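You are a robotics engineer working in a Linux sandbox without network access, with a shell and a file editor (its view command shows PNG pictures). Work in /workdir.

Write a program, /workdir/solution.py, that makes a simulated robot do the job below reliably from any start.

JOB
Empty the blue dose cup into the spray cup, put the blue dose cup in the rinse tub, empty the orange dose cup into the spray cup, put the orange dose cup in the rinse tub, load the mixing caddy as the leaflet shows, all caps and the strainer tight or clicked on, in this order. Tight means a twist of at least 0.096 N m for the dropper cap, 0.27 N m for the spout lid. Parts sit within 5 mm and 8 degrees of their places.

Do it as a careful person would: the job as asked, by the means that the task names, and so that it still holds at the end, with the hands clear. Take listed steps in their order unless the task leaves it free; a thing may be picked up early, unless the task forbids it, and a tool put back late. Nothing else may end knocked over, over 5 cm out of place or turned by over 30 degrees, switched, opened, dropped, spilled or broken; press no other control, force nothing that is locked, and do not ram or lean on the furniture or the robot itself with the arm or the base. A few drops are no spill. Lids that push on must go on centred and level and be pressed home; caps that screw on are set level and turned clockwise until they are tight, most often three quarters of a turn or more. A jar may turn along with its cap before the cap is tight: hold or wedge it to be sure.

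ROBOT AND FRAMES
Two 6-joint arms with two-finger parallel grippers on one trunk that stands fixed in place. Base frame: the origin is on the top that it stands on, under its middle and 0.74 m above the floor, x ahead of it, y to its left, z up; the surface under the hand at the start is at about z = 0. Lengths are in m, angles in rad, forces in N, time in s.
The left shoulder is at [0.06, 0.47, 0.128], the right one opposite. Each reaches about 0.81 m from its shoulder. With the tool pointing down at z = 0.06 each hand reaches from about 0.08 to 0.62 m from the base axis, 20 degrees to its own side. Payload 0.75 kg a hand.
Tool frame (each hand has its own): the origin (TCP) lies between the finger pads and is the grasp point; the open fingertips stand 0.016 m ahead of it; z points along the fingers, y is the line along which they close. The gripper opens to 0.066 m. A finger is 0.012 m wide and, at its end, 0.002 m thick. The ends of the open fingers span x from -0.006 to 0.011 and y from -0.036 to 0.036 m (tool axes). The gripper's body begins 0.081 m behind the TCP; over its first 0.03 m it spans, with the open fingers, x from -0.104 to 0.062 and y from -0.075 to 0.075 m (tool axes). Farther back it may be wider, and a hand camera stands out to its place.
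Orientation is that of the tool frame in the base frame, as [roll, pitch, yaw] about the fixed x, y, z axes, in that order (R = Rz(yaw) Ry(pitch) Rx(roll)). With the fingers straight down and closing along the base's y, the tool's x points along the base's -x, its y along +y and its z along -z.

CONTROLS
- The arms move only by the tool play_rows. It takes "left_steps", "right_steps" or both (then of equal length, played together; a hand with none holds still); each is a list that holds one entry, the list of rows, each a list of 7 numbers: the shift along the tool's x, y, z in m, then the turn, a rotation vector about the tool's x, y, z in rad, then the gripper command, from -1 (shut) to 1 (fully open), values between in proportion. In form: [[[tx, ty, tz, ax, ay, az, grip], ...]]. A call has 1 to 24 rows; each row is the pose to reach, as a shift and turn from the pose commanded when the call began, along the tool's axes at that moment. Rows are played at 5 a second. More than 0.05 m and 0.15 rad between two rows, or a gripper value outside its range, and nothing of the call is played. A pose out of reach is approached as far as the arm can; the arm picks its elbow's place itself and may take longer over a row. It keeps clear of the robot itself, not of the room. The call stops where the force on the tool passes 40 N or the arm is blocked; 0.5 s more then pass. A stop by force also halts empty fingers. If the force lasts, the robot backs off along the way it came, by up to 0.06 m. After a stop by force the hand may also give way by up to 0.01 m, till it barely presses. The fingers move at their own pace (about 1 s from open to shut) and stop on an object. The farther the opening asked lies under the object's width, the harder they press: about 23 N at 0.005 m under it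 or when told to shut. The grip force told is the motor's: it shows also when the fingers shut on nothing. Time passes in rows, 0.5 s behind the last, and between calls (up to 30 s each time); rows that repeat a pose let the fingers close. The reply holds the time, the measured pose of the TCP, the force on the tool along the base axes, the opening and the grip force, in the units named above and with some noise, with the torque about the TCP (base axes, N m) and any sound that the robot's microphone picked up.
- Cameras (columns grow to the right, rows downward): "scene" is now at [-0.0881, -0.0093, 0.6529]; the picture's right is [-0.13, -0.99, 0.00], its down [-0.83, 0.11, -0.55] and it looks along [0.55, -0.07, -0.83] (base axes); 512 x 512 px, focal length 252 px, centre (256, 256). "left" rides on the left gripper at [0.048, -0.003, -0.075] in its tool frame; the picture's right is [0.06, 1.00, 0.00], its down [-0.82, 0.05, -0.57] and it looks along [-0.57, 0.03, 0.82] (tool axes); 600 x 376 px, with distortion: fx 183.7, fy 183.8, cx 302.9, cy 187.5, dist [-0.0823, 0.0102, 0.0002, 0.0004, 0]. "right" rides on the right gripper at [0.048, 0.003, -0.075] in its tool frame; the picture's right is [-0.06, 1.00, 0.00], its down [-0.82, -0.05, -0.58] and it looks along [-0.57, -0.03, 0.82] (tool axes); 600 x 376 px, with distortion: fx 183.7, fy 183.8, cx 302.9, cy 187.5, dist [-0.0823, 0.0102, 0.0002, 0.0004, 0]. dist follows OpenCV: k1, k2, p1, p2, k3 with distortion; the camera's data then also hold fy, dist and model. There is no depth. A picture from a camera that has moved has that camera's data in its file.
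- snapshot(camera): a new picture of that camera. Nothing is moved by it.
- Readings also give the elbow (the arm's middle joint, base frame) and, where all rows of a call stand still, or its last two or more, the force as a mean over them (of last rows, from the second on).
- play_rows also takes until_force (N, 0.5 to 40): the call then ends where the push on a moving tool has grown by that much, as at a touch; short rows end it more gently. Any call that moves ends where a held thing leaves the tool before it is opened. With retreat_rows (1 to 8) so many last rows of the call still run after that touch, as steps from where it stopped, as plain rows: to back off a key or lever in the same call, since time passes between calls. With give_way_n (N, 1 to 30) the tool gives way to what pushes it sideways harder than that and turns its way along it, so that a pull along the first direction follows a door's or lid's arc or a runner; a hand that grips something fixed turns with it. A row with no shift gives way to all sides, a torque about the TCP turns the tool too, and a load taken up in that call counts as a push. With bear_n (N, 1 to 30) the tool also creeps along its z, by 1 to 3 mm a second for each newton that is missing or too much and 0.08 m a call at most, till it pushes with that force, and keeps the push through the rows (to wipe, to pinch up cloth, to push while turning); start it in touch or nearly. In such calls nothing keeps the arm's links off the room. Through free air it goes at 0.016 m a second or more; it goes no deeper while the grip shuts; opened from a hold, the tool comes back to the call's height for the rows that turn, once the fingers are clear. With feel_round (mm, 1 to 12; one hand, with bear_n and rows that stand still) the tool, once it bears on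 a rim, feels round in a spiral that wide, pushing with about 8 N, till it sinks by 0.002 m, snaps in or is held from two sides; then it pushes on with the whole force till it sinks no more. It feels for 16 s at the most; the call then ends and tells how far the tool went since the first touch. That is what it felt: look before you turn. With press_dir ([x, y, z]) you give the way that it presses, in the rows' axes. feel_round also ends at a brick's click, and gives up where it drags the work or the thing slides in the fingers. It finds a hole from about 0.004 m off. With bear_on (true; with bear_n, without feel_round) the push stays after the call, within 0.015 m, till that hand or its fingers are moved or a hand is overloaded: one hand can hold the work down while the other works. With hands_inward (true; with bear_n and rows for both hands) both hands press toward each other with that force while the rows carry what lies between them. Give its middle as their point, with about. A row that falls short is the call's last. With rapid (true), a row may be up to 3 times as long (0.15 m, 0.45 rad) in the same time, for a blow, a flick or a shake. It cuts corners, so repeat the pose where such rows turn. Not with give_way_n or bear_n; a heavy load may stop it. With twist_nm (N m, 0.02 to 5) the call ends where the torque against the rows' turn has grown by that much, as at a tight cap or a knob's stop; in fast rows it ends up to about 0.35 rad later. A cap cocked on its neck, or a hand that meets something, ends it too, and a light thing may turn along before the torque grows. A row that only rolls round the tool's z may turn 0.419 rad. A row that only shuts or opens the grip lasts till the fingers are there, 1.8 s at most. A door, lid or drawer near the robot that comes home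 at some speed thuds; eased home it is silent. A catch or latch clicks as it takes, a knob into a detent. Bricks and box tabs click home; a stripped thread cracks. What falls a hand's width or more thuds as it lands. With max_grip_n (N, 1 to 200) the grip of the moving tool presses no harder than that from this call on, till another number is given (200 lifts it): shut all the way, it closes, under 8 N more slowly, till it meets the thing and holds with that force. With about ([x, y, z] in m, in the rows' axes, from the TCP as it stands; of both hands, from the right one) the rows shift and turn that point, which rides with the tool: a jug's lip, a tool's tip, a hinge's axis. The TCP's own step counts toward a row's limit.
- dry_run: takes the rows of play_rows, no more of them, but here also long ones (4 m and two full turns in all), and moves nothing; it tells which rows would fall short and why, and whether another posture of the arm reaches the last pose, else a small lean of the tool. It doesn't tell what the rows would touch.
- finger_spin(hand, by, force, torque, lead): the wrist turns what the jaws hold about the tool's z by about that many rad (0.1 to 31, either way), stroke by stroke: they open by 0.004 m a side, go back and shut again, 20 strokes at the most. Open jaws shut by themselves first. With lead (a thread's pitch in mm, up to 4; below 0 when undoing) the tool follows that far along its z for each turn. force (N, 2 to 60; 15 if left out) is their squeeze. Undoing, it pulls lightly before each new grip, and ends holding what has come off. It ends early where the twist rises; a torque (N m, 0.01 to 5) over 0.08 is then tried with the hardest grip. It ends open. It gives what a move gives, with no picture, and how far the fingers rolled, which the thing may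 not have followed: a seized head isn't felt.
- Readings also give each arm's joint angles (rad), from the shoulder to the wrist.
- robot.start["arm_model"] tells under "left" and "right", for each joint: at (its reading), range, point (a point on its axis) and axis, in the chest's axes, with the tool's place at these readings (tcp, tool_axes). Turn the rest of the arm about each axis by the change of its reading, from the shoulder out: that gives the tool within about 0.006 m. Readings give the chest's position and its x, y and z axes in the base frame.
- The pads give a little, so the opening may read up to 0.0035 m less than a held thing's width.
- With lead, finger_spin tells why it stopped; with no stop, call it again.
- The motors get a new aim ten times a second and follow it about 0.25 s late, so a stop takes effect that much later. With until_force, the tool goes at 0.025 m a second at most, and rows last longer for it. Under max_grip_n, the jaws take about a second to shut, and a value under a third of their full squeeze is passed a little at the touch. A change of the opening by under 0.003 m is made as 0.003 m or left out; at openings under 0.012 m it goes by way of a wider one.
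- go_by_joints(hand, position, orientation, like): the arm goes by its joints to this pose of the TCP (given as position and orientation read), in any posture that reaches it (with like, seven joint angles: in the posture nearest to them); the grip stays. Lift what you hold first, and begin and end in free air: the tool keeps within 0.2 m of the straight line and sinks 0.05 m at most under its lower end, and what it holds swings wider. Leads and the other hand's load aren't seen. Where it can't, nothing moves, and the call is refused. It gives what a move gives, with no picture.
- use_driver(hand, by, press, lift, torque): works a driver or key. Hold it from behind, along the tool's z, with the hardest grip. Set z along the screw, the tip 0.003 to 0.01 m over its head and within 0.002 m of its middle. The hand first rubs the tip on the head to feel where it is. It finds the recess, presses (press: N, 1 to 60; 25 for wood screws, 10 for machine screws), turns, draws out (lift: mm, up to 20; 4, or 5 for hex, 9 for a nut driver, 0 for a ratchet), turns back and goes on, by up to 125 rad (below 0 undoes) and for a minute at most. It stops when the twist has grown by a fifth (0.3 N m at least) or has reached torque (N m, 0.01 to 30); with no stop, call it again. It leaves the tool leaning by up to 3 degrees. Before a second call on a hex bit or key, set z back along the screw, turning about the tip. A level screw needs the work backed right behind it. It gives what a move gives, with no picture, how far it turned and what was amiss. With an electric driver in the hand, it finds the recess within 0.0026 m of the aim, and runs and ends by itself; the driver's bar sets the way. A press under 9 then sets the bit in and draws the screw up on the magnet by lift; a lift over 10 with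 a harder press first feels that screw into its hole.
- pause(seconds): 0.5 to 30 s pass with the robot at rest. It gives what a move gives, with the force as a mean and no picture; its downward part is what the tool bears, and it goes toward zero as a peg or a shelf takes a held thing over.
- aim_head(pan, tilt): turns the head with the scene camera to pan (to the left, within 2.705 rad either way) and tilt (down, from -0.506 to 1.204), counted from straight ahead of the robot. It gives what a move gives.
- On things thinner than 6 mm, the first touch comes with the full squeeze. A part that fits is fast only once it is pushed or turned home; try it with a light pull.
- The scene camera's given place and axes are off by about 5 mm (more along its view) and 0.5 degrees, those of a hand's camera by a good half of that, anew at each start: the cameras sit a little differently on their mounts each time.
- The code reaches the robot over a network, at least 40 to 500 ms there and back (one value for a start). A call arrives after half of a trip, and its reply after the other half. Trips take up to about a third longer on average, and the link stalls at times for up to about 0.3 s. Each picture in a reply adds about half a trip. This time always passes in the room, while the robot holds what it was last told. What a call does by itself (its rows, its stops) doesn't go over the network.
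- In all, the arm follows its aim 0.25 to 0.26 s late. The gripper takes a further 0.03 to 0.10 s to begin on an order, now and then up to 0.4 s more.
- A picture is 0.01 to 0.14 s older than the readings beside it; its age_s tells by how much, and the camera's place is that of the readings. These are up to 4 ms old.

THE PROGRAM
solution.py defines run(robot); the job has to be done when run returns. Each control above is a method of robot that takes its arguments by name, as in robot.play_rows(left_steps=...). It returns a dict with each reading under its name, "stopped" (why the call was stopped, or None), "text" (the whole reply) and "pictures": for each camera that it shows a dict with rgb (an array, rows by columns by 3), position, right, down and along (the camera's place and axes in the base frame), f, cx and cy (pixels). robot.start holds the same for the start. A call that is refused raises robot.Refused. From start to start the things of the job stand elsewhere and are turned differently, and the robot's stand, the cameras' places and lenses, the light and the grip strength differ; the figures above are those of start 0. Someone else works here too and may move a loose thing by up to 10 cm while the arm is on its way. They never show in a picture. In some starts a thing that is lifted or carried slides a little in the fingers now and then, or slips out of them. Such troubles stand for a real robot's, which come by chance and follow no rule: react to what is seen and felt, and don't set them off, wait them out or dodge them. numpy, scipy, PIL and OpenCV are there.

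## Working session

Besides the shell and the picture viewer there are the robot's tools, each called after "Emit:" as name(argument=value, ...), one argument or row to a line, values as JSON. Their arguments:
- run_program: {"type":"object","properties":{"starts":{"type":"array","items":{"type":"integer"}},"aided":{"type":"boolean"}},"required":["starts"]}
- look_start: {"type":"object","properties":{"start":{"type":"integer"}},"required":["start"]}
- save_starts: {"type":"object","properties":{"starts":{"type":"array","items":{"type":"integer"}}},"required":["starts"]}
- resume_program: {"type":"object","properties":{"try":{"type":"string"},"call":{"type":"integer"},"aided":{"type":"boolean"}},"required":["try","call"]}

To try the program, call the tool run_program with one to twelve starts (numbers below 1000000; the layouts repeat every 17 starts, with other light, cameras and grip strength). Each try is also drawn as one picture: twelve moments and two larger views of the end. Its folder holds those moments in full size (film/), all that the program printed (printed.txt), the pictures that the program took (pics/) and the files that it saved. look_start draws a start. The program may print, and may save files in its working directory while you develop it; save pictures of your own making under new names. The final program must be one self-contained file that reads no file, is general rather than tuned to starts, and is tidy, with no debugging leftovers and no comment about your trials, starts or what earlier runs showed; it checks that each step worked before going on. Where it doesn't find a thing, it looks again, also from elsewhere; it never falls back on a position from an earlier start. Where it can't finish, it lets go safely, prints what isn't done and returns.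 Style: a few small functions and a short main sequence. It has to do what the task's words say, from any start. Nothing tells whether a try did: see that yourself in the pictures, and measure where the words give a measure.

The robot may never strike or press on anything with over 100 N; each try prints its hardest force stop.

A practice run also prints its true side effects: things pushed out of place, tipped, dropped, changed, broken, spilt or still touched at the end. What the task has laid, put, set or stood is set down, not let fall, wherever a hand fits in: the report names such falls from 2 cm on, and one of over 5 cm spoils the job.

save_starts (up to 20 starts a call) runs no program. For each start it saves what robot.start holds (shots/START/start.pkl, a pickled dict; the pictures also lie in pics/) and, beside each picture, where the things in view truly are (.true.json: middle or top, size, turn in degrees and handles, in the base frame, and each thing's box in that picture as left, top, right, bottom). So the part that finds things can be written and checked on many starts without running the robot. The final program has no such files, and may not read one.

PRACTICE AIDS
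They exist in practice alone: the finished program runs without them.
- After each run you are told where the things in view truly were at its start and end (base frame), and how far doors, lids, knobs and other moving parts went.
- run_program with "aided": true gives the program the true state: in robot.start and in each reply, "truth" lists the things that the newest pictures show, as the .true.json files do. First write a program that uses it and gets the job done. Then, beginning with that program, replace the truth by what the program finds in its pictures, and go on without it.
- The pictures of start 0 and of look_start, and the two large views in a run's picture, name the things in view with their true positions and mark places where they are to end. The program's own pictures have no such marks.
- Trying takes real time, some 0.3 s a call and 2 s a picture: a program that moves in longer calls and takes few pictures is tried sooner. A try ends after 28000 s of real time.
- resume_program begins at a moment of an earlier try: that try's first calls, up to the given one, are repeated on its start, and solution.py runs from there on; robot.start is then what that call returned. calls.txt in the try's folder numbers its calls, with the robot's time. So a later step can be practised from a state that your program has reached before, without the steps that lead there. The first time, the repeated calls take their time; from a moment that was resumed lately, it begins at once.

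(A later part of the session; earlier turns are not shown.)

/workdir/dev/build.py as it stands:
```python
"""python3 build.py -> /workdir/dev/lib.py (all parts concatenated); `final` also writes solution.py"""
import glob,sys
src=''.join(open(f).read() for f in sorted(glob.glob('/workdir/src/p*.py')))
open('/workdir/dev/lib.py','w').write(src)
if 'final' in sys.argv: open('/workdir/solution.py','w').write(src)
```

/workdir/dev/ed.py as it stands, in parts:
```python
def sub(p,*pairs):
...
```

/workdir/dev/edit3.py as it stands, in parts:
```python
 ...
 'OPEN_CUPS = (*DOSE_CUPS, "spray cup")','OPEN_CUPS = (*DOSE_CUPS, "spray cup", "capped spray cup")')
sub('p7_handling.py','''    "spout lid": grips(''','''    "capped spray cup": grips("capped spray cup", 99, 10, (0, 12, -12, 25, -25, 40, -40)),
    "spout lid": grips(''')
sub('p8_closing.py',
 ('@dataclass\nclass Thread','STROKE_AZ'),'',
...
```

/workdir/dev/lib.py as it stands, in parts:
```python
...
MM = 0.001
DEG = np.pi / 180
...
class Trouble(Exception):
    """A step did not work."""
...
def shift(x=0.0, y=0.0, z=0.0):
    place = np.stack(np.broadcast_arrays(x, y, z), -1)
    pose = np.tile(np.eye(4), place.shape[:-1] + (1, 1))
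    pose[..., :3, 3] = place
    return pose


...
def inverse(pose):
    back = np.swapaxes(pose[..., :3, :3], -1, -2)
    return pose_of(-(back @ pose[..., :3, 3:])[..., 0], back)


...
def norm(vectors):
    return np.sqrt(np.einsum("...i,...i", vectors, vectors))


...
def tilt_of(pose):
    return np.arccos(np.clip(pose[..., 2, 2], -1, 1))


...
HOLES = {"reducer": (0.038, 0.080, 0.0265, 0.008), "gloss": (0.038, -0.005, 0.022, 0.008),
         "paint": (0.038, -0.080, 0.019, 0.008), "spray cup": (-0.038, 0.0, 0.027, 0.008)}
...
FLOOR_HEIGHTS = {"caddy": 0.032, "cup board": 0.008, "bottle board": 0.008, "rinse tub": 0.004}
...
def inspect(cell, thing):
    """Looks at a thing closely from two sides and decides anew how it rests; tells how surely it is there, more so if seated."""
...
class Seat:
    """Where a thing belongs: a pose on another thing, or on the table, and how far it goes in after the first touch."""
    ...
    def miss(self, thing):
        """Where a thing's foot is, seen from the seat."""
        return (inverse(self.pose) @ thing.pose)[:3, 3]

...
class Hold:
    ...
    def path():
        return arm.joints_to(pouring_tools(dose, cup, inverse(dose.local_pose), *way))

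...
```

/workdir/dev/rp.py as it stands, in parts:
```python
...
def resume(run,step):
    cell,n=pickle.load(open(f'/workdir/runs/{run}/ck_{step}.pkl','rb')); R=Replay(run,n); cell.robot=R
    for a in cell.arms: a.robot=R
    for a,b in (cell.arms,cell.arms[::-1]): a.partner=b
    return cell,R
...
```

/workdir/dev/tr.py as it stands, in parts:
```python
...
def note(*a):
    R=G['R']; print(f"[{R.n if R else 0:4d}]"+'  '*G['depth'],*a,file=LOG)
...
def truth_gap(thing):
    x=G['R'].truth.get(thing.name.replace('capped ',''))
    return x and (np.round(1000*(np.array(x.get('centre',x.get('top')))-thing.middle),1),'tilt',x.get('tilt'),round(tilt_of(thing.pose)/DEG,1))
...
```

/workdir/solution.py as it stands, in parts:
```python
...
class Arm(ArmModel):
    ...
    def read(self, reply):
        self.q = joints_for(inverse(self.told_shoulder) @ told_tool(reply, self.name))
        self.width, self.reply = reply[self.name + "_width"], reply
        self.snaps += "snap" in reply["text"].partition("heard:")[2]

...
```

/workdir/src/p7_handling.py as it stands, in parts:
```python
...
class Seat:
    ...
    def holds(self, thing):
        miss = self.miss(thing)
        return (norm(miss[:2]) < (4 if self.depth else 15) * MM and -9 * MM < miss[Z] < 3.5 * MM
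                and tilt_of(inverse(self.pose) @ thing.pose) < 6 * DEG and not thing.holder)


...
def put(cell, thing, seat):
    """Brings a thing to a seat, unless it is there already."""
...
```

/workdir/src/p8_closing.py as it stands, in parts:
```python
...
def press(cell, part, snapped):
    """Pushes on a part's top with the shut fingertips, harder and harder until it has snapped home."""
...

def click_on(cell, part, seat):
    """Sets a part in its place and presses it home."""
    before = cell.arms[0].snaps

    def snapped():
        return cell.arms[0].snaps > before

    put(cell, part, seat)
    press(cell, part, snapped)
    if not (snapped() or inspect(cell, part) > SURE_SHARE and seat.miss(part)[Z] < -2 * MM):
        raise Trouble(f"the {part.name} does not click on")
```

View /tmp/b.png

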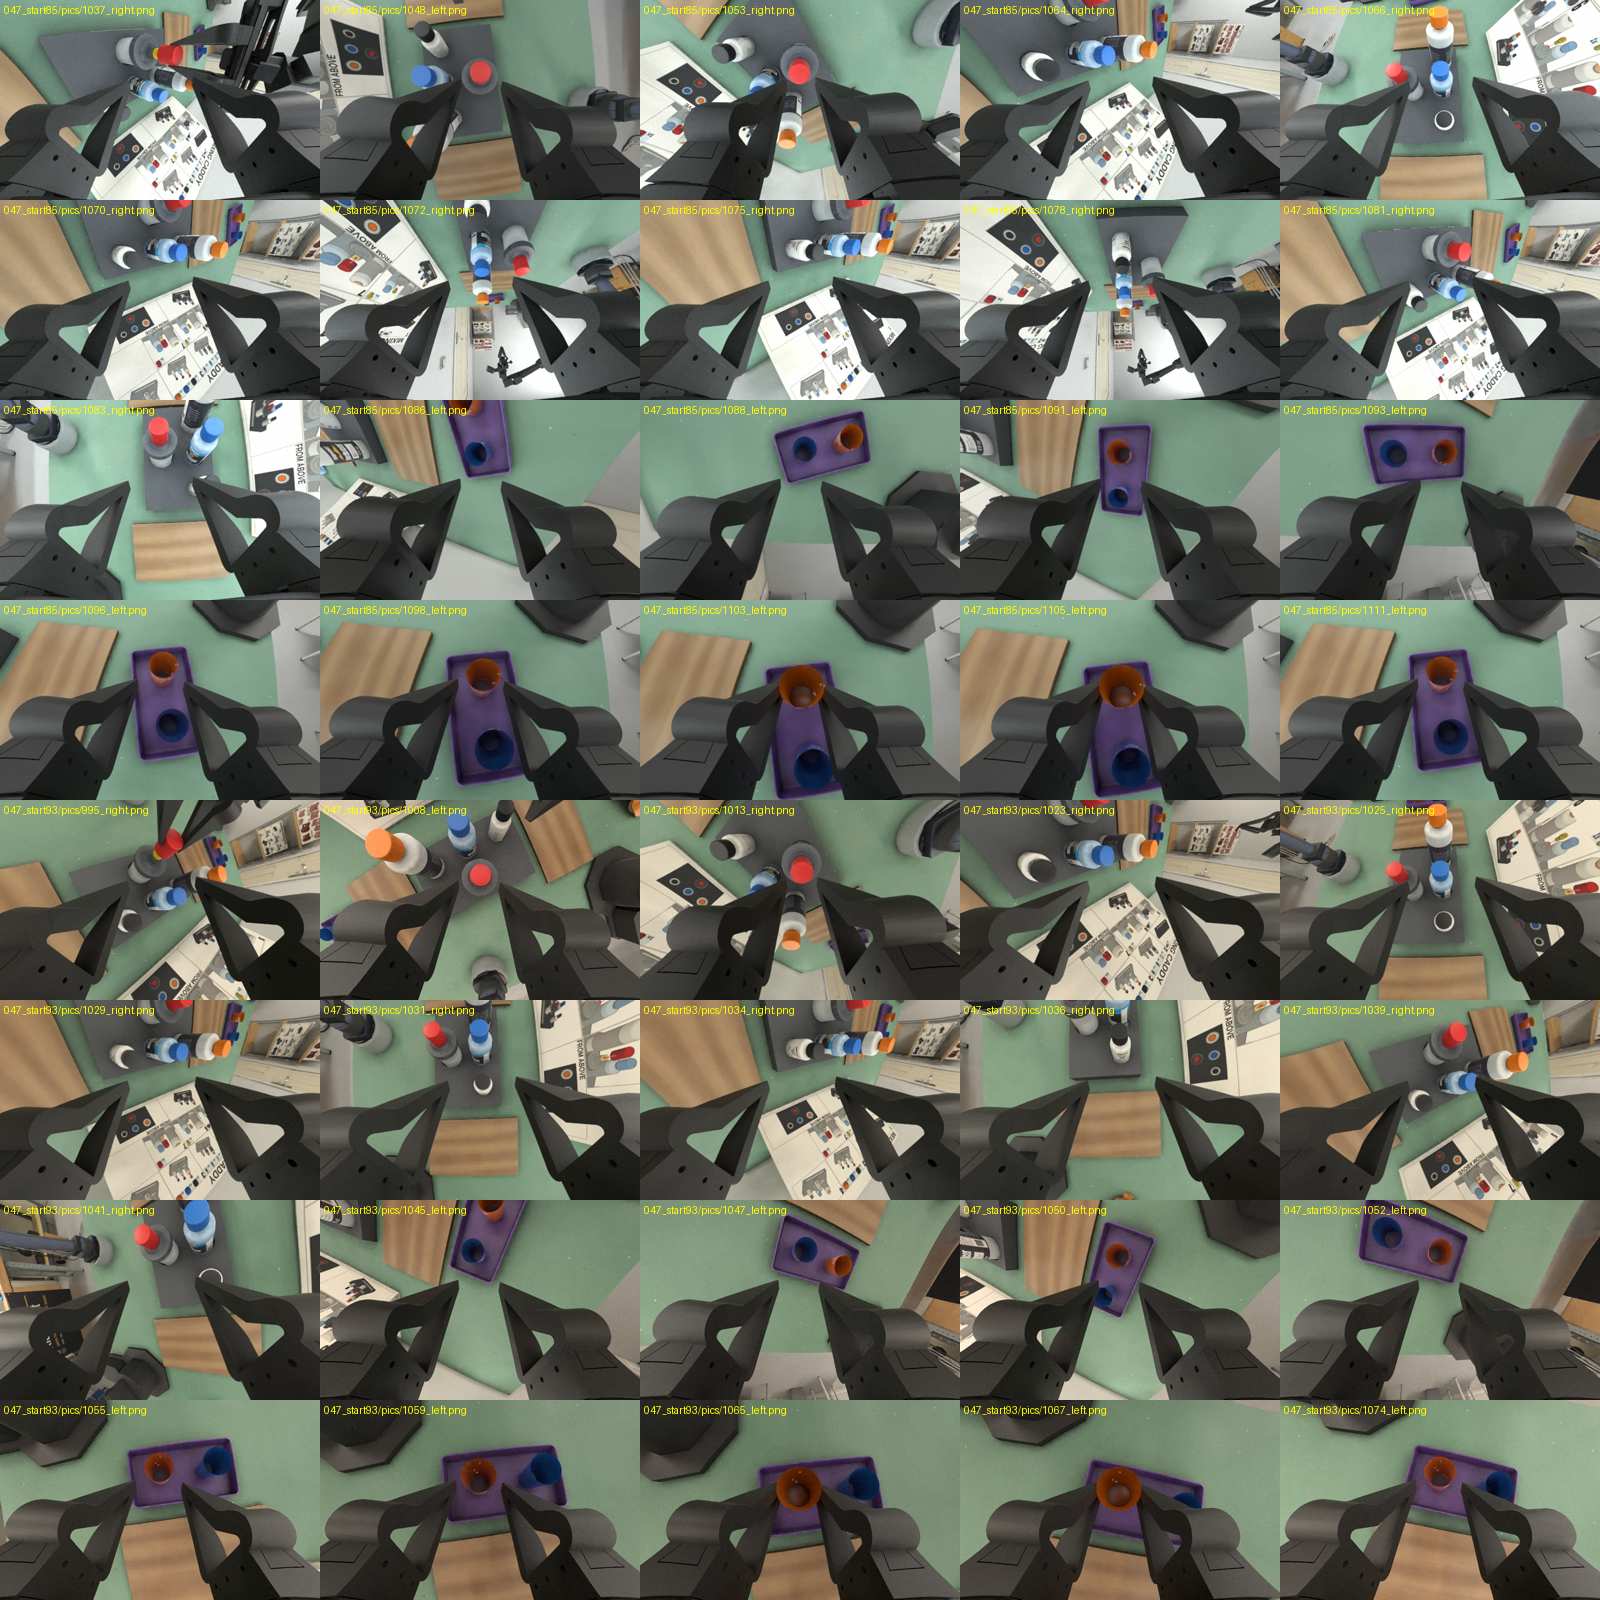

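```bash
cd /workdir/dev; export OMP_NUM_THREADS=1; cat > x6.py <<'E'
from rp import *
from multiprocessing import Pool
def one(run):
    out=run
    for step,name,x in ((2,'blue dose cup',.035),(4,'orange dose cup',-.035),(23,'blue dose cup',.035),('end','orange dose cup',-.035)):
        try: cell,R=resume(run,step)
        except Exception as e: out+=' -'; continue
        w=cell.world; t=w[name]; seat=Seat(w['rinse tub'],shift(x,0,FLOOR_HEIGHTS['rinse tub']))
        out+=' | %s %s t%.1f'%(name[0],(seat.miss(t)*1000).round(1),tilt_of(inverse(seat.pose)@t.pose)/DEG)
    return out
runs=[os.path.basename(d) for d in sorted(glob.glob('/workdir/runs/04[34]_start*'))]
for o in map(one,runs): print(o)
E
python3 x6.py; cd ..; sed -n 1,215p src/p6_looking.py
```

```text
043_start19 | b [ 0.6 -0.2  0.4] t0.4 | o [-1.3  0.2 -0.4] t0.2 | b [ 1.4 -0.3 -0.2] t0.3 | o [-0.9  0.2 -0.4] t1.0
043_start27 | b [-0.7 -0.1 -0.5] t0.8 | o [-0.4  0.1 -0.4] t0.4 | b [-0.1 -2.8  0.6] t0.7 | o [-3.3 -5.3 -0.7] t5.2
043_start30 - - - | o [ 178.1 -309.8   -3.9] t0.3
043_start36 | b [1.3 1.3 0.3] t0.4 | o [-1.3 -0.8 -0.2] t0.5 | b [2.4 1.1 0. ] t0.4 | o [-0.3 -0.7 -0.1] t1.2
043_start38 | b [ 1.  -0.7 -0.3] t0.5 | o [ 0.6  0.4 -0.2] t0.2 - | o [ 1.3 -0.3 -0.7] t0.4
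043_start39 | b [ 0.9  0.2 -0.5] t0.5 | o [0.4 1.6 0.3] t0.5 | b [ 1.2 -1.3  0.2] t0.5 | o [ 0.8  0.3 -0. ] t0.7
043_start40 | b [0.3 0.8 0.2] t0.6 | o [ 0.1 -0.3 -0. ] t0.4 | b [ 2.3 -0.3  0.4] t0.9 | o [ 1.8 -1.1  0.5] t0.7
043_start45 | b [-0.5  0.1 -0.9] t0.4 | o [-1.5  0.9 -0.6] t0.8 | b [-1.  -1.5 -1. ] t1.6 | o [ 0.6  0.5 -0.4] t3.1
043_start46 | b [ 1.4 -0.3 -0.2] t0.1 | o [ 0.8 -0.4 -0.1] t0.1 | b [ 2.4 -1.  -0.2] t0.6 | o [ 0.5 -3.4  0.1] t3.8
043_start48 | b [ 0.8  0.5 -0.6] t0.6 | o [-0.8  1.4  0.3] t0.5 | b [ 0.8 -2.3  0.8] t1.0 | o [-1.2 -1.2  0.8] t0.8
043_start49 | b [ 1.3  0.5 -0.7] t0.3 | o [-0.2  0.1 -0.3] t0.2 | b [ 3.2  3.4 -1. ] t5.3 | o [ 0.9 -0.2 -0.1] t0.3
043_start50 | b [ 1.   0.5 -1.4] t0.9 | o [-2.7 -1.3 -1.1] t0.3 | b [ 1.4 -0.5 -0.4] t1.1 | o [-1.6 -1.9 -0.4] t1.6
044_start51 | b [-0.   1.4 -0.8] t0.7 | o [-0.   0.8 -0.3] t0.3 | b [0.  0.3 0.1] t0.4 | o [-0.8 -0.1 -0.2] t0.4
044_start52 | b [-0.1 -0.4 -1.8] t1.6 | o [1.7 1.1 0.7] t0.4 | b [ 1.9 -3.3 -0.4] t1.3 | o [ 2.2  0.2 -0.1] t1.4
044_start54 | b [ 2.5  0.2 -0.8] t1.0 | o [-0.8  0.7 -1.4] t1.1 | b [ 2.7  0.9 -0.4] t1.4 | o [ 0.5 -0.2 -0.7] t0.8
044_start55 | b [-0.3  0.2 -0.2] t0.5 | o [ 2.6 -2.5 -0.3] t0.1 | b [ 0.2 -0.1 -0.1] t0.4 | o [ 3.3 -3.3 -0.3] t0.4
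044_start56 | b [ 0.5  0.7 -0.3] t0.4 | o [2.6 1.4 1.1] t0.2 | b [ 0.8 -0.1  0.3] t0.6 | o [1.9 4.4 0.2] t5.7
044_start57 | b [ 0.9  0.7 -0.7] t0.7 | o [-0.9  0.  -1. ] t0.6 | b [2.3 0.5 0.2] t0.6 | o [ 0.8 -0.2  0.5] t1.3
044_start58 | b [ 0.3 -0.7  0. ] t0.5 | o [-1.2  1.3 -0.3] t0.4 | b [ 1.3 -1.6  0.4] t1.1 | o [-0.8  1.3  0.2] t0.7
044_start59 | b [ 1.6 -2.3 -0.6] t0.6 | o [-3.2  5.6 -2.2] t0.7 | b [ 1.3 -5.3 -0.9] t0.8 | o [-2.3  6.5 -0.8] t1.3
044_start60 | b [ 1.  -0.3 -0.2] t0.4 | o [-0.5  0.3 -1. ] t0.3 | b [ 1.7 -0.4  0. ] t0.6 | o [ 0.3 -0.2 -0.4] t0.4
044_start63 | b [-0.7  0.1 -0.3] t0.7 | o [-1.1 -0.5  0.2] t0.7 | b [ 0.5 -0.6  0.1] t0.4 | o [-0.2 -1.2  0.5] t0.1
044_start64 | b [-0.6  1.1  0.6] t1.2 | o [ 0.9 -0.7  0.4] t0.2 | b [-0.9 -1.   1.4] t1.2 | o [-0.6 -0.1 -0.4] t0.7
044_start67 | b [ 0.6  0.1 -0. ] t0.8 | o [-0.8 -0.5 -0. ] t0.2 | b [ 0.6 -2.9  0.8] t1.1 | o [-2.5 -6.5 -0.2] t3.9


# ---------------------------------------------------------------- looking

TOUR = ((0.33, 0.06, 0.28), (0.48, 0.25, 0.27), (0.33, 0.38, 0.25), (0.15, 0.2, 0.25),
        (0.2, 0.02, 0.25), (0.42, 0.05, 0.26), (0.33, 0.05, 0.3), (0.35, 0.25, 0.33))


class Cell:
    """The robot with what it believes."""

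    def __init__(self, robot):
        belief = Belief()
        self.robot, self.arms = robot, [Arm(robot, belief, name) for name in SHOULDERS]
        self.world, self.view = World(belief, self.arms), None
        self.arms[0].partner, self.arms[1].partner = self.arms[::-1]

    def picture(self, camera):
        self.view = self.world.view(camera, self.robot.snapshot(camera=camera.name)["pictures"][camera.name])
        if camera in self.arms:
            camera.q = self.view.setting
        return self.view

    def look(self, camera, *focus, vague=False):
        """Takes a picture and corrects the belief with it; gives for each thing the share of its outline that was found."""
        world = self.world
        camera.forget_posture()
        view, before = self.picture(camera), world.belief.saved()
        shares = world.correct(view, world.known(), vague_slot=camera.slot if vague else None)
        shares.pop(world["leaflet"], None)
        strays = [thing for thing, share in shares.items()
                  if share < (WELL_FOUND_SHARE if thing in focus or thing.holder else FOUND_SHARE)]
        if strays and not vague:
            world.belief.restore(before)
            world.correct(view, [thing for thing in world.known() if thing not in strays])
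            shares.update({thing: world.follow_up(thing, view) for thing in strays if thing in focus or not thing.rides})
        for thing, share in shares.items():
            thing.doubted = share < (0.6 if thing.doubted else MISSED_SHARE)
        return shares

    def aim(self, arm, target, distance, earlier=(), side=None):
        """Points a hand's camera at a place."""
        travel(self.world, arm, *islice(viewpoints(self.world, arm, np.asarray(target), distance, earlier, side), 0, 24, 3))

    def free_arms(self, near=0):
        """The arms that hold nothing, the one nearer to a place first."""
        return sorted((arm for arm in self.arms if not self.world.load_of(arm)), key=lambda arm: norm(arm.told_shoulder[:3, 3] - near))

    def rest(self, *arms):
        """Takes some free arms, or all, out of the way, the higher hand first."""
        for arm in 2 * sorted(arms or self.free_arms(), key=lambda arm: -arm.tool[2, 3]):
            if effort(arm.q, HOME) > 0.1:
                with suppress(Trouble):
                    travel(self.world, arm, HOME)

    @contextmanager
    def wary_of(self, thing):
        """Keeps the hands above a thing that may be anywhere."""
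        self.rest()
        self.world.unseen_height = thing.shape.height + 0.01
        try:
            yield
        finally:
            self.world.unseen_height = 0


def tour(cell, vague_looks=0):
    """Pictures of the whole table from the free hands."""
    views = []
    for arm in cell.free_arms():
        postures = []
        for x, y, distance in TOUR:
            with suppress(Trouble):
                cell.aim(arm, (x, y * np.sign(arm.told_shoulder[Y, 3]), 0), distance + cell.world.whims() / 30, postures)
                cell.look(arm, vague=len(postures) < vague_looks)
                postures.append(arm.q)
                views.append(cell.view)
        cell.rest(arm)
    return views


def look_round(cell, place, distance, count):
    """Pictures of a place from several sides, from the nearest free hand that can take them."""
    views = []
    for arm in cell.free_arms(place):
        with suppress(Trouble):
            while len(views) < count:
                if arm.partner in cell.free_arms():
                    cell.rest(arm.partner)
                cell.aim(arm, place, distance, [view.setting for view in views if view.camera is arm])
                cell.look(arm)
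                views.append(cell.view)
    return views


def find_furniture(cell):
    """Finds caddy, boards and tub in the scene picture: the cups' board is left of the caddy, the bottles' right of it."""
    world, view = cell.world, cell.picture(cell.world.head)
    for name in FLOOR_HEIGHTS:
        low, high = TABLE_LOW.copy(), TABLE_HIGH.copy()
        if name.endswith("board"):
            (low if name == "cup board" else high)[Y] = world["caddy"].middle[Y]
        for pose, _ in world.search(world[name], [view], low, high):
            world[name].put(pose, world.resting_spread(world[name], 8 * MM))
    world.correct(view, world.known())
    for flat in world.known():
        world.unsettle(flat)
    return view


def survey(cell):
    """Looks over the whole table with both hands, which also shows the errors of arms and cameras, and finds all things."""
    world = cell.world
    for arm in cell.arms:
        arm.follow([HOME])
    views = [find_furniture(cell), *tour(cell, vague_looks=3)]
    world.correct(views[0], world.known())
    for view in views:
        view.refresh()
    world.locate([world[name] for name in FLOOR_HEIGHTS if not world[name].known], views)
    world.locate([world["leaflet"]], views, low=world["caddy"].middle[:2] + (0.08, -0.4))
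    world.locate([world[name] for name in PARTS], views)
    world.unseen_height = 0
    for thing in sorted((world[name] for name in PARTS), key=lambda thing: (not thing.known, thing.middle[Y])):
        with suppress(Trouble):
            find(cell, thing)


def inspect(cell, thing):
    """Looks at a thing closely from two sides and decides anew how it rests; tells how surely it is there, more so if seated."""
    world = cell.world
    views = look_round(cell, thing.middle, 0.07 + 1.2 * thing.shape.reach, 2) or [cell.picture(world.head)]
    world.reconsider(thing, views, thing.middle, 0.025)
    thing.doubted = False
    return world.agreement(thing, views) + 0.33 * bool(thing.base)


def hollowness(view, end, radius):
    """How much darker than its rim the end of a cap is inside, on both sides of the line of sight."""
    face, arc = along(end[:3, 3], end[:3, 2], view.eye - end[:3, 3]), radius * circle(36)[6:13]
    return 1 - max(view.brightness(carry(face, 0.5 * side)) / (view.brightness(carry(face, 0.88 * side)) + 1) for side in (arc, -arc))


def find_open_end(cell, cap):
    """Looks at those ends of a loose cap that can be seen, and turns the belief over if its top is the hollow one."""
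    turned_over, evidence = shift(z=cap.shape.height) @ turn(X, np.pi), 0
    for end, sign in (turned_over, 1), (np.eye(4), -1):
        for arm in cell.free_arms(cap.middle):
            with suppress(Trouble):
                cell.aim(arm, (cap.pose @ end)[:3, 3], 0.08, side=-(cap.pose @ end)[:3, 2])
                cell.look(arm, cap)
                evidence += sign * (hollowness(cell.view, cap.pose @ end, cap.shape.radius) - 0.27)
                break
    if evidence > 0:
        cap.put(cap.pose @ turned_over, spread(MM, 0.5 * MM, DEG, DEG))


def hunt(cell, thing, place, reach, ruled_out, best):
    """Looks over an area and inspects the likeliest places there; gives the better of that find and the best so far."""
    world = cell.world
    views = [cell.picture(world.head), *(tour(cell) if reach == 1 else look_round(cell, place, 0.24, 4))]
    for _ in range(3):
        thing.known = False
        world.reconsider(thing, views, place, reach, ruled_out)
        if not thing.known:
            break
        ruled_out.append(thing.middle)
        best = max(best, (inspect(cell, thing), thing.saved()), key=lambda found: found[0])
        if best[0] > SURE_SHARE:
            break
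    thing.restore(best[1])
    return best


def find(cell, thing):
    """Makes sure where a thing is: looks where it was last seen, then round that place, then over the whole table."""
    place, ruled_out = thing.middle, []
    with cell.wary_of(thing) if thing.doubted else nullcontext():
        best = thing.known and inspect(cell, thing), thing.saved()
    for reach, enough in [(0.14, SURE_SHARE)] * thing.known + [(1, SURE_SHARE), (1, LIKELY_SHARE)]:
        if best[0] < enough:
            with cell.wary_of(thing):
                best = hunt(cell, thing, place, reach, ruled_out, best)
    if best[0] < LIKELY_SHARE and not thing.base:
        raise Trouble(f"the {thing.name} is nowhere to be seen")
    if thing.name in (*DROPPER_CAPS, "dust cap") and not thing.base:
        find_open_end(cell, thing)
```

```bash
cd /workdir/dev; export OMP_NUM_THREADS=1; cat > x7.py <<'E'
from rp import *
def one(run):
    out=run
    for step,name in ((9,'reducer'),(11,'gloss'),(13,'paint'),(16,'spray cup'),(19,'reducer'),(20,'gloss'),(21,'paint'),(22,'spray cup')):
        try: cell,R=resume(run,step+1 if step<16 else step)
        except Exception as e: out+=' -'; continue
        w=cell.world; x,y,_,floor=HOLES[name]; t=w[name] if name in w.things else w['capped '+name]; seat=Seat(w['caddy'],shift(x,y,floor))
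        m=seat.miss(t)*1000
        out+=' | %s %.1f %.1f t%.1f'%(name[0],norm(m[:2]),m[2],tilt_of(inverse(seat.pose)@t.pose)/DEG)
    return out
runs=[os.path.basename(d) for d in sorted(glob.glob('/workdir/runs/04[34]_start*'))]
for o in map(one,runs): print(o)
E
python3 x7.py; cd ..; sed -n 120,186p src/p4_world.py; sed -n 296,470p src/p4_world.py; grep -n "rinse tub" src/p2*.py
```

```text
043_start19 | r 5.9 -0.2 t0.7 | g 1.3 -0.1 t0.3 | p 0.5 0.7 t0.4 | s 1.8 0.5 t0.4 | r 1.0 0.3 t0.4 | g 1.3 -0.1 t0.2 | p 0.8 0.6 t0.1 | s 1.8 0.6 t0.4
043_start27 | r 2.6 0.3 t1.0 | g 0.9 -0.1 t0.6 | p 1.6 0.5 t0.2 | s 1.3 0.5 t0.2 | r 0.6 0.3 t0.2 | g 0.7 -0.1 t0.5 | p 1.6 0.2 t0.0 | s 1.2 0.6 t0.0
043_start30 - - - - - - - -
043_start36 | r 1.1 -0.0 t0.2 | g 0.4 -0.0 t0.1 | p 1.7 0.5 t0.5 | s 1.1 0.5 t0.4 | r 1.3 0.2 t0.1 | g 0.5 0.0 t0.1 | p 1.4 0.1 t2.1 | s 1.1 -0.3 t0.2
043_start38 | r 1.6 -0.1 t0.3 | g 1.0 -0.1 t0.3 - - - - - -
043_start39 | r 3.2 -0.9 t1.7 | g 2.0 -0.0 t0.4 | p 0.9 0.5 t0.3 | s 1.1 0.1 t0.1 | r 2.2 0.3 t0.2 | g 1.7 -0.1 t0.4 | p 1.5 0.2 t1.5 | s 0.7 0.5 t0.4
043_start40 | r 0.4 -0.1 t0.2 | g 1.4 -0.2 t0.7 | p 1.3 0.4 t0.3 | s 1.1 -0.1 t0.2 | r 0.3 0.1 t0.3 | g 1.2 -0.2 t0.5 | p 1.9 0.8 t1.4 | s 1.6 0.4 t0.2
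043_start45 | r 2.2 0.3 t0.2 | g 0.8 -0.4 t0.5 | p 0.7 0.1 t0.4 | s 0.5 0.3 t0.3 | r 2.2 0.3 t0.2 | g 0.6 -0.4 t0.4 | p 1.5 0.2 t0.4 | s 0.2 0.5 t0.4
043_start46 | r 1.8 -0.2 t0.6 | g 1.4 0.3 t0.6 | p 1.0 -0.6 t0.4 | s 0.7 0.4 t0.1 | r 1.6 0.1 t0.4 | g 1.3 0.2 t0.4 | p 0.5 -0.5 t0.1 | s 0.2 0.5 t0.2
043_start48 | r 0.8 -0.2 t0.4 | g 1.5 0.5 t0.7 | p 1.3 0.3 t0.6 | s 1.4 0.3 t0.4 | r 0.8 0.1 t0.3 | g 1.3 0.3 t0.3 | p 1.1 0.1 t0.4 | s 1.0 0.5 t0.3
043_start49 | r 0.5 0.1 t0.2 | g 1.3 -0.2 t0.6 | p 1.4 0.3 t0.4 | s 0.8 -0.1 t0.2 | r 0.5 0.0 t0.1 | g 0.9 0.2 t0.4 | p 1.4 0.2 t0.4 | s 1.2 0.4 t0.2
043_start50 | r 4.3 -0.3 t0.4 | g 1.2 0.5 t0.7 | p 1.3 0.2 t0.8 | s 1.1 0.4 t0.3 | r 1.6 0.3 t0.0 | g 0.8 0.4 t0.5 | p 1.2 0.1 t0.4 | s 0.7 0.8 t0.5
044_start51 | r 2.4 -0.1 t0.6 | g 1.0 0.3 t0.3 | p 0.3 0.1 t0.5 | s 1.0 0.7 t0.3 | r 1.9 0.1 t0.3 | g 1.0 0.2 t0.2 | p 0.3 -0.2 t0.1 | s 0.8 0.5 t0.3
044_start52 | r 1.0 0.1 t0.2 | g 1.0 0.2 t0.4 | p 0.5 0.6 t0.5 | s 1.3 0.7 t0.1 | r 1.0 0.1 t0.9 | g 1.0 0.1 t0.3 | p 0.3 0.1 t0.2 | s 1.6 0.6 t0.2
044_start54 | r 0.8 0.1 t0.3 | g 1.4 -0.3 t0.7 | p 1.0 0.2 t0.4 | s 1.6 0.5 t0.2 | r 0.9 0.1 t0.2 | g 0.9 -0.2 t0.4 | p 0.7 0.1 t0.2 | s 1.7 0.4 t0.3
044_start55 | r 0.9 -0.2 t0.3 | g 0.2 0.1 t0.6 | p 1.8 -0.3 t0.8 | s 2.7 0.3 t1.8 | r 1.0 0.1 t0.3 | g 0.4 0.1 t0.5 | p 0.5 -0.1 t0.4 | s 1.4 0.4 t0.4
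044_start56 | r 1.7 -0.1 t0.3 | g 1.2 -0.0 t0.6 | p 0.5 0.2 t0.1 | s 1.3 0.5 t0.2 | r 1.8 0.0 t0.3 | g 0.9 -0.2 t0.4 | p 2.6 0.3 t1.7 | s 0.5 0.3 t0.2
044_start57 | r 0.6 0.2 t0.1 | g 1.2 -0.2 t0.7 | p 1.4 0.9 t0.5 | s 1.2 0.1 t0.2 | r 0.7 0.3 t0.0 | g 0.8 -0.1 t0.6 | p 1.6 0.7 t0.0 | s 1.2 0.4 t0.2
044_start58 | r 1.3 0.0 t0.2 | g 0.8 -0.2 t0.5 | p 0.7 0.0 t0.6 | s 2.1 0.3 t0.2 | r 1.2 0.1 t0.2 | g 0.3 -0.3 t0.3 | p 1.0 0.1 t0.3 | s 1.4 0.6 t0.1
044_start59 | r 1.4 0.3 t0.5 | g 0.7 0.8 t0.4 | p 1.2 0.3 t0.3 | s 1.7 0.9 t0.2 | r 1.4 0.3 t0.3 | g 0.5 0.5 t0.2 | p 1.3 0.2 t0.3 | s 1.6 1.1 t0.4
044_start60 | r 1.9 0.2 t0.2 | g 0.7 -0.1 t0.2 | p 1.4 -0.1 t0.5 | s 0.3 0.6 t0.2 | r 2.0 0.2 t0.2 | g 0.8 -0.1 t0.2 | p 1.1 -0.0 t0.2 | s 0.8 0.5 t0.2
044_start63 | r 1.4 0.1 t0.4 | g 1.3 0.6 t0.6 | p 1.3 0.1 t0.3 | s 0.6 0.3 t0.7 | r 1.3 0.4 t0.2 | g 1.0 0.4 t0.4 | p 1.3 -0.0 t0.4 | s 1.2 0.4 t0.3
044_start64 | r 5.8 -1.3 t2.4 | g 0.8 0.1 t0.3 | p 1.1 0.4 t0.3 | s 0.9 0.3 t0.7 | r 2.0 0.0 t0.7 | g 0.7 -0.0 t0.3 | p 1.5 0.0 t0.2 | s 1.1 0.4 t0.2
044_start67 | r 1.8 0.1 t0.5 | g 0.9 0.5 t0.6 | p 1.3 -2.1 t0.4 | s 1.8 0.2 t0.6 | r 1.5 0.3 t0.4 | g 1.1 0.4 t0.5 | p 1.4 -0.6 t0.2 | s 1.4 0.3 t0.3
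        self.belief.loosen(self.slot[self.REST], np.diag((1 - share ** 2) * self.REST_SPREAD ** 2))
        self.seen_at = self.q


class Thing:
    """A shape with its pose, kept in the frame of what carries it: the hand that holds it or the thing that it sits in."""

    def __init__(self, belief, name):
        self.belief, self.name = belief, name
        self.slot = belief.add(np.r_[np.zeros(6), 4 * MM])
        self.anchor, self.holder, self.base, self.known, self.doubted = np.eye(4), None, None, False, False
        self.goal, self.turned = None, 0.0

    @property
    def shape(self):
        return SHAPES[self.name]

    @property
    def frame(self):
        return self.holder.tool if self.holder else self.base.pose if self.base else np.eye(4)

    @property
    def local_pose(self):
        return self.anchor @ nudge(self.belief.mean[self.slot[:6]])

    @property
    def pose(self):
        return self.frame @ self.local_pose

    @property
    def middle(self):
        return carry(self.pose, self.shape.middle[None])[0]

    def saved(self):
        return self.anchor, self.base, self.known, self.belief.saved()

    def restore(self, saved):
        self.anchor, self.base, self.known = saved[:3]
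        self.belief.restore(saved[3])

    @property
    def rides(self):
        """Whether it sits on another part, and so on that part's axis."""
        return bool(self.base) and self.base.name not in FLATS

    def stack(self):
        """The thing and the parts that it sits on."""
        return [self] + (self.base.stack() if self.rides else [])

    def put(self, pose, spreads, holder=None, base=None):
        self.holder, self.base, self.known = holder, base, True
        self.anchor = inverse(self.frame) @ pose
        self.belief.fade(self.slot[:6], 0)
        self.loosen(spreads)

    def loosen(self, spreads):
        """Adds doubt along and about the room's axes, at the thing's middle; if held, the tool's axes, at the TCP."""
        steps = adjoint(inverse(self.pose) @ (self.frame if self.holder else shift(*self.middle))) * spreads
        steps[5] *= self.name in FLATS
        self.belief.loosen(self.slot[:6], steps @ steps.T)

    def slide(self, drop):
        """Supposes that it has slid down between the fingers by about so much since it was gripped."""
        self.belief.mean[self.slot[:6]] = [*self.frame[Z, :3] * (-drop, 0, -drop) @ self.anchor[:3, :3], 0, 0, 0]
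        self.loosen(SLIDE_SPREAD / 3)

    def refill(self, rise):
                         for thing, outline in outlines.items() if len(outline) >= 10}
            if not sightings:
                belief.mean = prior
                return {}
            start = belief.mean.copy()
            for sharpness in (0.4, 1, 1):
                parts = [sighting.evidence(belief.mean - start, start - prior, sharpness) for sighting in sightings.values()]
                information, pull = (sum(part) for part in zip(*parts))
                covariance = np.linalg.solve(np.eye(len(prior)) + belief.covariance @ information, belief.covariance)
                belief.mean = prior + covariance @ pull
            view.refresh()
            zoom *= 0.62
            settled += all(sighting.reach.max() <= 2 for sighting in sightings.values())
            if settled == 2:
                break
        belief.covariance = (covariance + covariance.T) / 2
        return {thing: sighting.found_share() for thing, sighting in sightings.items() if len(sighting.offsets) >= 16}

    def follow_up(self, thing, view):
        """Tries whether a thing that a picture does not bear out well has shifted a little; gives the share found."""
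        belief, before = self.belief, self.belief.saved()
        share = self.correct(view, [thing]).get(thing, 0)
        kept, needed = belief.saved() if share >= FOUND_SHARE else before, max(share + 0.12, 0.55)
        stack = thing.stack()
        guesses = [(None, None), (None, np.concatenate([part.slot[:6] for part in stack]))]
        for drop, vague_slot in guesses + [(drop, None) for drop in SLIDES if thing.holder]:
            belief.restore(before)
            if drop is None:
                self.unsettle(thing)
            else:
                thing.slide(drop)
            better = self.correct(view, stack, vague_slot=vague_slot).get(thing, 0)
            if better > needed:
                share, kept, needed = better, belief.saved(), better + 0.03
        belief.restore(kept)
        view.refresh()
        return share

    def unsettle(self, thing):
        """Adds as much doubt as a thing can have shifted; a cap moves mostly with its jar."""
        thing.refill(0)
        if thing.holder:
            thing.loosen(SLIDE_SPREAD)
        elif not thing.base:
            thing.loosen(self.resting_spread(thing, 4 * MM))
        elif thing.rides:
            thing.loosen(spread(0.3 * MM, 2 * MM, 0.7 * DEG, 0))
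            self.unsettle(thing.base)
        else:
            thing.loosen(spread(3 * MM, 2 * MM, 3 * DEG, 0))

    def floor_under(self, points, without=()):
        """Height of what a thing would stand on at these places."""
        floor = np.zeros(points.shape[:-1])
        for flat in self.known(FLOOR_HEIGHTS):
            if flat not in without:
                local = carry(inverse(flat.pose), points)[..., :2]
                floor = np.maximum(floor, FLOOR_HEIGHTS[flat.name] * (np.abs(local) < flat.shape.corners[0, 2, :2]).all(-1))
        return floor

    def resting(self, thing, spots, lying):
        """Poses of a thing that stands or lies with its middle over spots, given as x, y and heading."""
        poses = shift(spots[:, 0], spots[:, 1]) @ turn(Z, spots[:, 2])
        if thing.name in FLATS:
            return poses
        poses = poses @ turn(Y, lying * thing.shape.lying_tilt) @ shift(*-thing.shape.middle)
        poses[:, 2, 3] += self.floor_under(spots) + (thing.shape.lying_height if lying else thing.shape.height / 2)
        return poses

    def rate(self, thing, poses, views):
        """How well the pictures that should show it agree with a thing at each pose."""
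        shape, others = thing.shape, self.bodies([thing])
        middles = carry(poses, UP[None] * shape.height if thing.name in FLATS else shape.opaque.middle[None])[:, 0]
        total, weights = np.zeros(len(poses)), np.zeros(len(poses))
        for view in views:
            seen = np.nonzero(view.project(middles)[1])[0]
            if thing.name not in FLATS:
                seen = seen[~hidden(view.eye, middles[seen], view.robot_bodies + others, 0)]
            if len(seen):
                weight = np.clip(view.focal[0] * shape.reach / norm(middles[seen] - view.eye) / 12, 0, 1)
                total[seen] += weight * resemblance(view, shape, poses[seen])
                weights[seen] += weight
        return total / (weights + 0.05 * len(views))

    def likely_spots(self, thing, views, low, high, lying):
        """Places between two corners where the pictures show one of the thing's colours and nothing else stands."""
        shape = thing.shape.opaque
        step = np.clip(shape.reach / 5, 3 * MM, 7 * MM)
        spots = grid(np.arange(low[0], high[0], step), np.arange(low[1], high[1], step), [0])
        middles = carry(self.resting(thing, spots, lying), shape.middle[None])[:, 0]
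        hits, looks, colours = np.zeros((2, len(spots))), np.zeros(len(spots)), np.unique(shape.colours)[:, None]
        for view in views:
            shades, inside = view.shades_at(middles)
            hits += [colour_table()[shades, colours].max(0), colour_table(True)[shades, colours].max(0)] * inside[None]
            looks += inside
        chosen = (hits[0] > 0.25 * looks) | (hits[1] > 0.55 * looks) & (self.floor_under(spots) == 0)
        if thing.name not in FLATS:
            chosen[chosen] = clearance(middles[chosen], self.bodies([thing])) > 0.6 * min(shape.radius, shape.height / 2)
        return spots[chosen]

    def search(self, thing, views, low=TABLE_LOW, high=TABLE_HIGH, ruled_out=()):
        """For each way to rest, the pose between two corners that resembles the pictures most, with its rating; the best first."""
        random, finds = np.random.default_rng(0), []
        for lying, headings in WAYS_TO_REST.get(thing.name, STANDING_OR_LYING):
            spots = self.likely_spots(thing, views, low, high, lying)
            for place in ruled_out:
                spots = spots[norm(spots[:, :2] - place[:2]) > 0.035]
            spots = (spots[:, None] + np.outer(headings, UP)).reshape(-1, 3)
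            if not len(spots):
                continue
            spots = spots[random.permutation(len(spots))[:20000]]
            for scatter in (1, 0.6, 0.3, 0):
                poses = self.resting(thing, spots, lying)
                ratings = self.rate(thing, poses, views)
                leaders = spots[np.argsort(-ratings)[:int(3 + 27 * scatter)]]
                jitter = scatter * random.normal(size=(20, len(leaders), 3)) * (3 * MM, 3 * MM, 3 * MM / thing.shape.reach)
                spots = np.concatenate([leaders, (leaders + jitter).reshape(-1, 3)])
            finds.append((poses[ratings.argmax()], ratings.max() - 0.04 * lying))
        return sorted((find for find in finds if find[1] > (0.2 if ruled_out else 0.3)), key=lambda find: -find[1])

    def locate(self, things, views, low=TABLE_LOW, high=TABLE_HIGH):
        """Finds things anew; the large ones take their places first, as a part of them may look like a small one."""
        for thing in sorted(things, key=lambda thing: -thing.shape.height):
            for pose, _ in self.search(thing, views, low, high)[:1]:
                self.adopt(thing, pose, views)

    def reconsider(self, thing, views, place, reach, ruled_out=()):
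        """Of a thing's believed pose, the seat that it was last brought to and resting poses near by, takes the one that fits best."""
        low, high = np.clip([place[:2] - reach, place[:2] + reach], TABLE_LOW, TABLE_HIGH)
        before, finds = thing.saved(), self.search(thing, views, low, high, ruled_out)
        choices = ([(thing.goal.pose, thing.goal.base)] if thing.goal else []) + [(pose, None) for pose, _ in finds]
        for pose, _ in finds:
            if tilt_of(pose) == 0 and self.at_edge(thing, pose):
                leans = shift(z=thing.shape.height / 2 + 4 * MM) @ turn(Z, np.arange(6) * 60 * DEG) @ turn(Y, 25 * DEG)
                choices += [(leaning, None) for leaning in pose @ leans @ shift(*-thing.shape.middle)]
        best, kept = thing.known and self.agreement(thing, views) + 0.04, before
        for pose, base in choices:
            if best > 0.85:
                break
            self.adopt(thing, pose, views, base)
            agreement = self.agreement(thing, views, unseen=0)
            if agreement > max(best, 0.6 if base else 0):
                best, kept = agreement, thing.saved()
            thing.restore(before)
        thing.restore(kept)

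    def adopt(self, thing, pose, views, base=None):
        """Takes a pose for a thing and fits it to the nearest pictures."""
        thing.put(pose, np.zeros(6), base=base)
        self.unsettle(thing)
        for view in nearest_views(thing, views):
            self.correct(view, [thing], keep_robot=True)

    def agreement(self, thing, views, unseen=FOUND_SHARE):
        """The share of a thing's outline that the nearest pictures show."""
        before, shares = self.belief.saved(), []
        for view in nearest_views(thing, views):
            thing.loosen(spread(MM, MM, 0, 0))
            shares += self.correct(view, [thing], keep_robot=True).values()
            self.belief.restore(before)
        return np.mean(shares) if shares else unseen

    def at_edge(self, thing, pose):
        """Whether a part could touch floors of different heights."""
        return thing.name not in FLATS and np.ptp(self.floor_under(
            carry(pose, thing.shape.middle[None]) + circle(16) * (4 * MM + (thing.shape.reach if lies(pose) else thing.shape.radius))))

    def resting_spread(self, thing, across):
        """The doubt about a resting pose: little in height and tilt, unless it may lean on an edge."""
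        shape, lying = thing.shape, lies(thing.pose)
        if thing.name in FLATS:
            return spread(across, 0.05 * MM, 0.0005, across / shape.reach)
        if self.at_edge(thing, thing.pose):
            return spread(across, 3 * MM, min(6 * MM / shape.reach, 15 * DEG), across / shape.reach)
        return spread(across, (0.2 + 0.8 * lying) * MM, (0.2 + 2 * lying) * DEG, across / shape.reach)
src/p2b_things.py:32:    "rinse tub": Tub(160, 90, 22, 4, PURPLE),
src/p2b_things.py:70:FLOOR_HEIGHTS = {"caddy": 0.032, "cup board": 0.008, "bottle board": 0.008, "rinse tub": 0.004}
src/p2b_things.py:73:                "rinse tub": ((False, np.arange(-90, 90, 6) * DEG),), "spout lid": STANDING_OR_LYING[:1]}
```

```bash
cd /workdir/dev; export OMP_NUM_THREADS=1; cat ed.py; python3 - <<'E'
from ed import sub
import inspect
print(inspect.signature(sub))
E
cat stub.py
```

```text
def sub(p,*pairs):
    p='/workdir/src/'+p; s=open(p).read()
    for a,b in zip(pairs[::2],pairs[1::2]):
        if isinstance(a,tuple):
            i=s.index(a[0]); j=s.index(a[1],i) if a[1] else len(s); s=s[:i]+b+s[j:]
        else:
            assert s.count(a)==1,(p,a,s.count(a)); s=s.replace(a,b)
    open(p,'w').write(s)
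(p, *pairs)
import sys
sys.path.insert(0,'/workdir/dev')
from full import run
```

```bash
cd /workdir/dev; export OMP_NUM_THREADS=1; python3 - <<'E'
from ed import sub
sub('p7_handling.py',
'''        miss = self.miss(thing)
        return (norm(miss[:2]) < (4 if self.depth else 15) * MM and -9 * MM < miss[Z] < 3.5 * MM
                and tilt_of(inverse(self.pose) @ thing.pose) < 6 * DEG and not thing.holder)
''','''        miss, lean = self.miss(thing), tilt_of(inverse(self.pose) @ thing.pose)
        most_miss, most_lean = (4 * MM, 6 * DEG) if self.depth else (15 * MM, 15 * DEG)
        return norm(miss[:2]) < most_miss and -9 * MM < miss[Z] < 3.5 * MM and lean < most_lean and not thing.holder
''')
sub('p8_closing.py',
('def click_on(cell, part, seat):',None),
'''def click_on(cell, part, seat):
    """Sets a part in its place and presses it home; pictures cannot show that, so a snap must have been heard."""
    listener = cell.arms[0]
    before = listener.snaps
    put(cell, part, seat)
    press(cell, part, lambda: listener.snaps > before)
    if not listener.snaps:
        raise Trouble(f"the {part.name} does not click on")
    listener.snaps = 0
''')
E
tail -15 ../src/p8_closing.py; cat full.py; grep -n "SURE_SHARE" ../src/*.py
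```

```text
        if home:
            break
    part.jostle()
    lift_off(cell, arm)


def click_on(cell, part, seat):
    """Sets a part in its place and presses it home; pictures cannot show that, so a snap must have been heard."""
    listener = cell.arms[0]
    before = listener.snaps
    put(cell, part, seat)
    press(cell, part, lambda: listener.snaps > before)
    if not listener.snaps:
        raise Trouble(f"the {part.name} does not click on")
    listener.snaps = 0
# dev: the whole job with tracing and a checkpoint before each step
from tr import *
CFG=json.load(open('/workdir/dev/cfg.json'))
_rec=World.reconsider
def reconsider(self,thing,views,place,reach,*a):
    p=thing.pose; _rec(self,thing,views,place,reach,*a); g=gap(p,thing.pose)
    if np.abs(g).max()>1e-9: note('reconsidered',thing.name,(p[:3,3]).round(3),round(tilt_of(p)/DEG),'->',thing.pose[:3,3].round(3),round(tilt_of(thing.pose)/DEG))
    if reach>.1 or CFG.get('keep_views'): os.makedirs('views',exist_ok=True); c=G['cell']; R=c.robot; c.robot=None; [setattr(a,'robot',None) for a in c.arms]; pickle.dump((c,thing,views),open(f'views/{R.n}_{thing.name}.pkl','wb')); c.robot=R; [setattr(a,'robot',R) for a in c.arms]
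World.reconsider=reconsider
_pt=lib.plan_twist
def plan_twist(*a):
    r=_pt(*a); note('plan_twist',short(r)); return r
lib.plan_twist=plan_twist
_lr=lib.look_round
def look_round(cell,*a):
    G['views']=_lr(cell,*a); return G['views']
lib.look_round=look_round
_in=lib.inspect
def inspect(cell,thing):
    r=_in(cell,thing); v=G['views']
    if v: note('INSPECTED',thing.name,'%.2f'%r,'agree %.2f rate %.2f'%(cell.world.agreement(thing,v),cell.world.rate(thing,thing.pose[None],v)[0]),'base' if thing.base else '',(truth_gap(thing) or [''])[0])
    return r
lib.inspect=inspect
for n in ('roll_away',): wrap(lib,n)
START=int(os.getcwd().split('start')[-1]) if 'start' in os.getcwd() else 0
def gaps(cell):
    note('GAPS',' '.join(f'{abbr(t.name)}:{truth_gap(t)[0]},{truth_gap(t)[2]}/{truth_gap(t)[3]}' for t in cell.world.known(PARTS) if truth_gap(t)))
@guarded
def run(robot):
    cell=begin(robot,CFG.get('ck')); R=G['R']
    if not CFG.get('ck'): cell.steps=list(steps_of_job(cell.world)); cell.number=0
    only=CFG.get('steps',{}); only=only.get(str(START%17),only.get('*'))
    try:
        if not CFG.get('ck'): lib.survey(cell); note('FOUND',' '.join(f'{abbr(t.name)}:{t.middle.round(3)},{tilt_of(t.pose)/DEG:.0f}' if t.known else abbr(t.name)+':MISSING' for t in cell.world.things.values())); gaps(cell)
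        while cell.steps and cell.number<CFG.get('until',99):
            if only is not None and cell.number not in only: cell.steps.pop(0); cell.number+=1; continue
            checkpoint(cell,str(cell.number)); note('STEP',cell.number,cell.steps[0][0],'real',round(time.time()-T0))
            attempt(cell,*cell.steps[0][1:]); cell.steps.pop(0); cell.number+=1
        print('DONE',cell.number); note('DONE')
    except (Trouble,robot.Refused) as trouble:
        note('GIVING UP',trouble); print('GIVING UP at',cell.number,trouble)
        with suppress(robot.Refused): lib.recover(cell,False)
    cell.rest(); checkpoint(cell,'end')
../src/p4_world.py:43:MISSED_SHARE, FOUND_SHARE, LIKELY_SHARE, SURE_SHARE, WELL_FOUND_SHARE = 0.25, 0.4, 0.5, 0.72, 0.8
../src/p6_looking.py:169:        if best[0] > SURE_SHARE:
../src/p6_looking.py:180:    for reach, enough in [(0.14, SURE_SHARE)] * thing.known + [(1, SURE_SHARE), (1, LIKELY_SHARE)]:
```

```bash
cd /workdir/dev; export OMP_NUM_THREADS=1; python3 - <<'E'
s=open('full.py').read()
s=s.replace("for n in ('roll_away',)","""_holds=Seat.holds
def holds(self,thing):
    r=_holds(self,thing); m=self.miss(thing)
    if norm(m)<.03 and not thing.holder: note('HOLDS',thing.name,bool(r),(m*1000).round(1),'lean %.1f'%(tilt_of(inverse(self.pose)@thing.pose)/DEG),(truth_gap(thing) or [''])[0])
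    return r
Seat.holds=holds
for n in ('roll_away',)""")
open('full.py','w').write(s)
E
echo '{"keep_views":0}' > cfg.json; python3 build.py && python3 lint.py; python3 -c "import full; print('ok')"; cp stub.py ../solution.py; df -h /workdir | tail -1
```

```text
unused arg facing eye
long correct 28
ok
/dev/vda        252G   18G   64G  22% /
```

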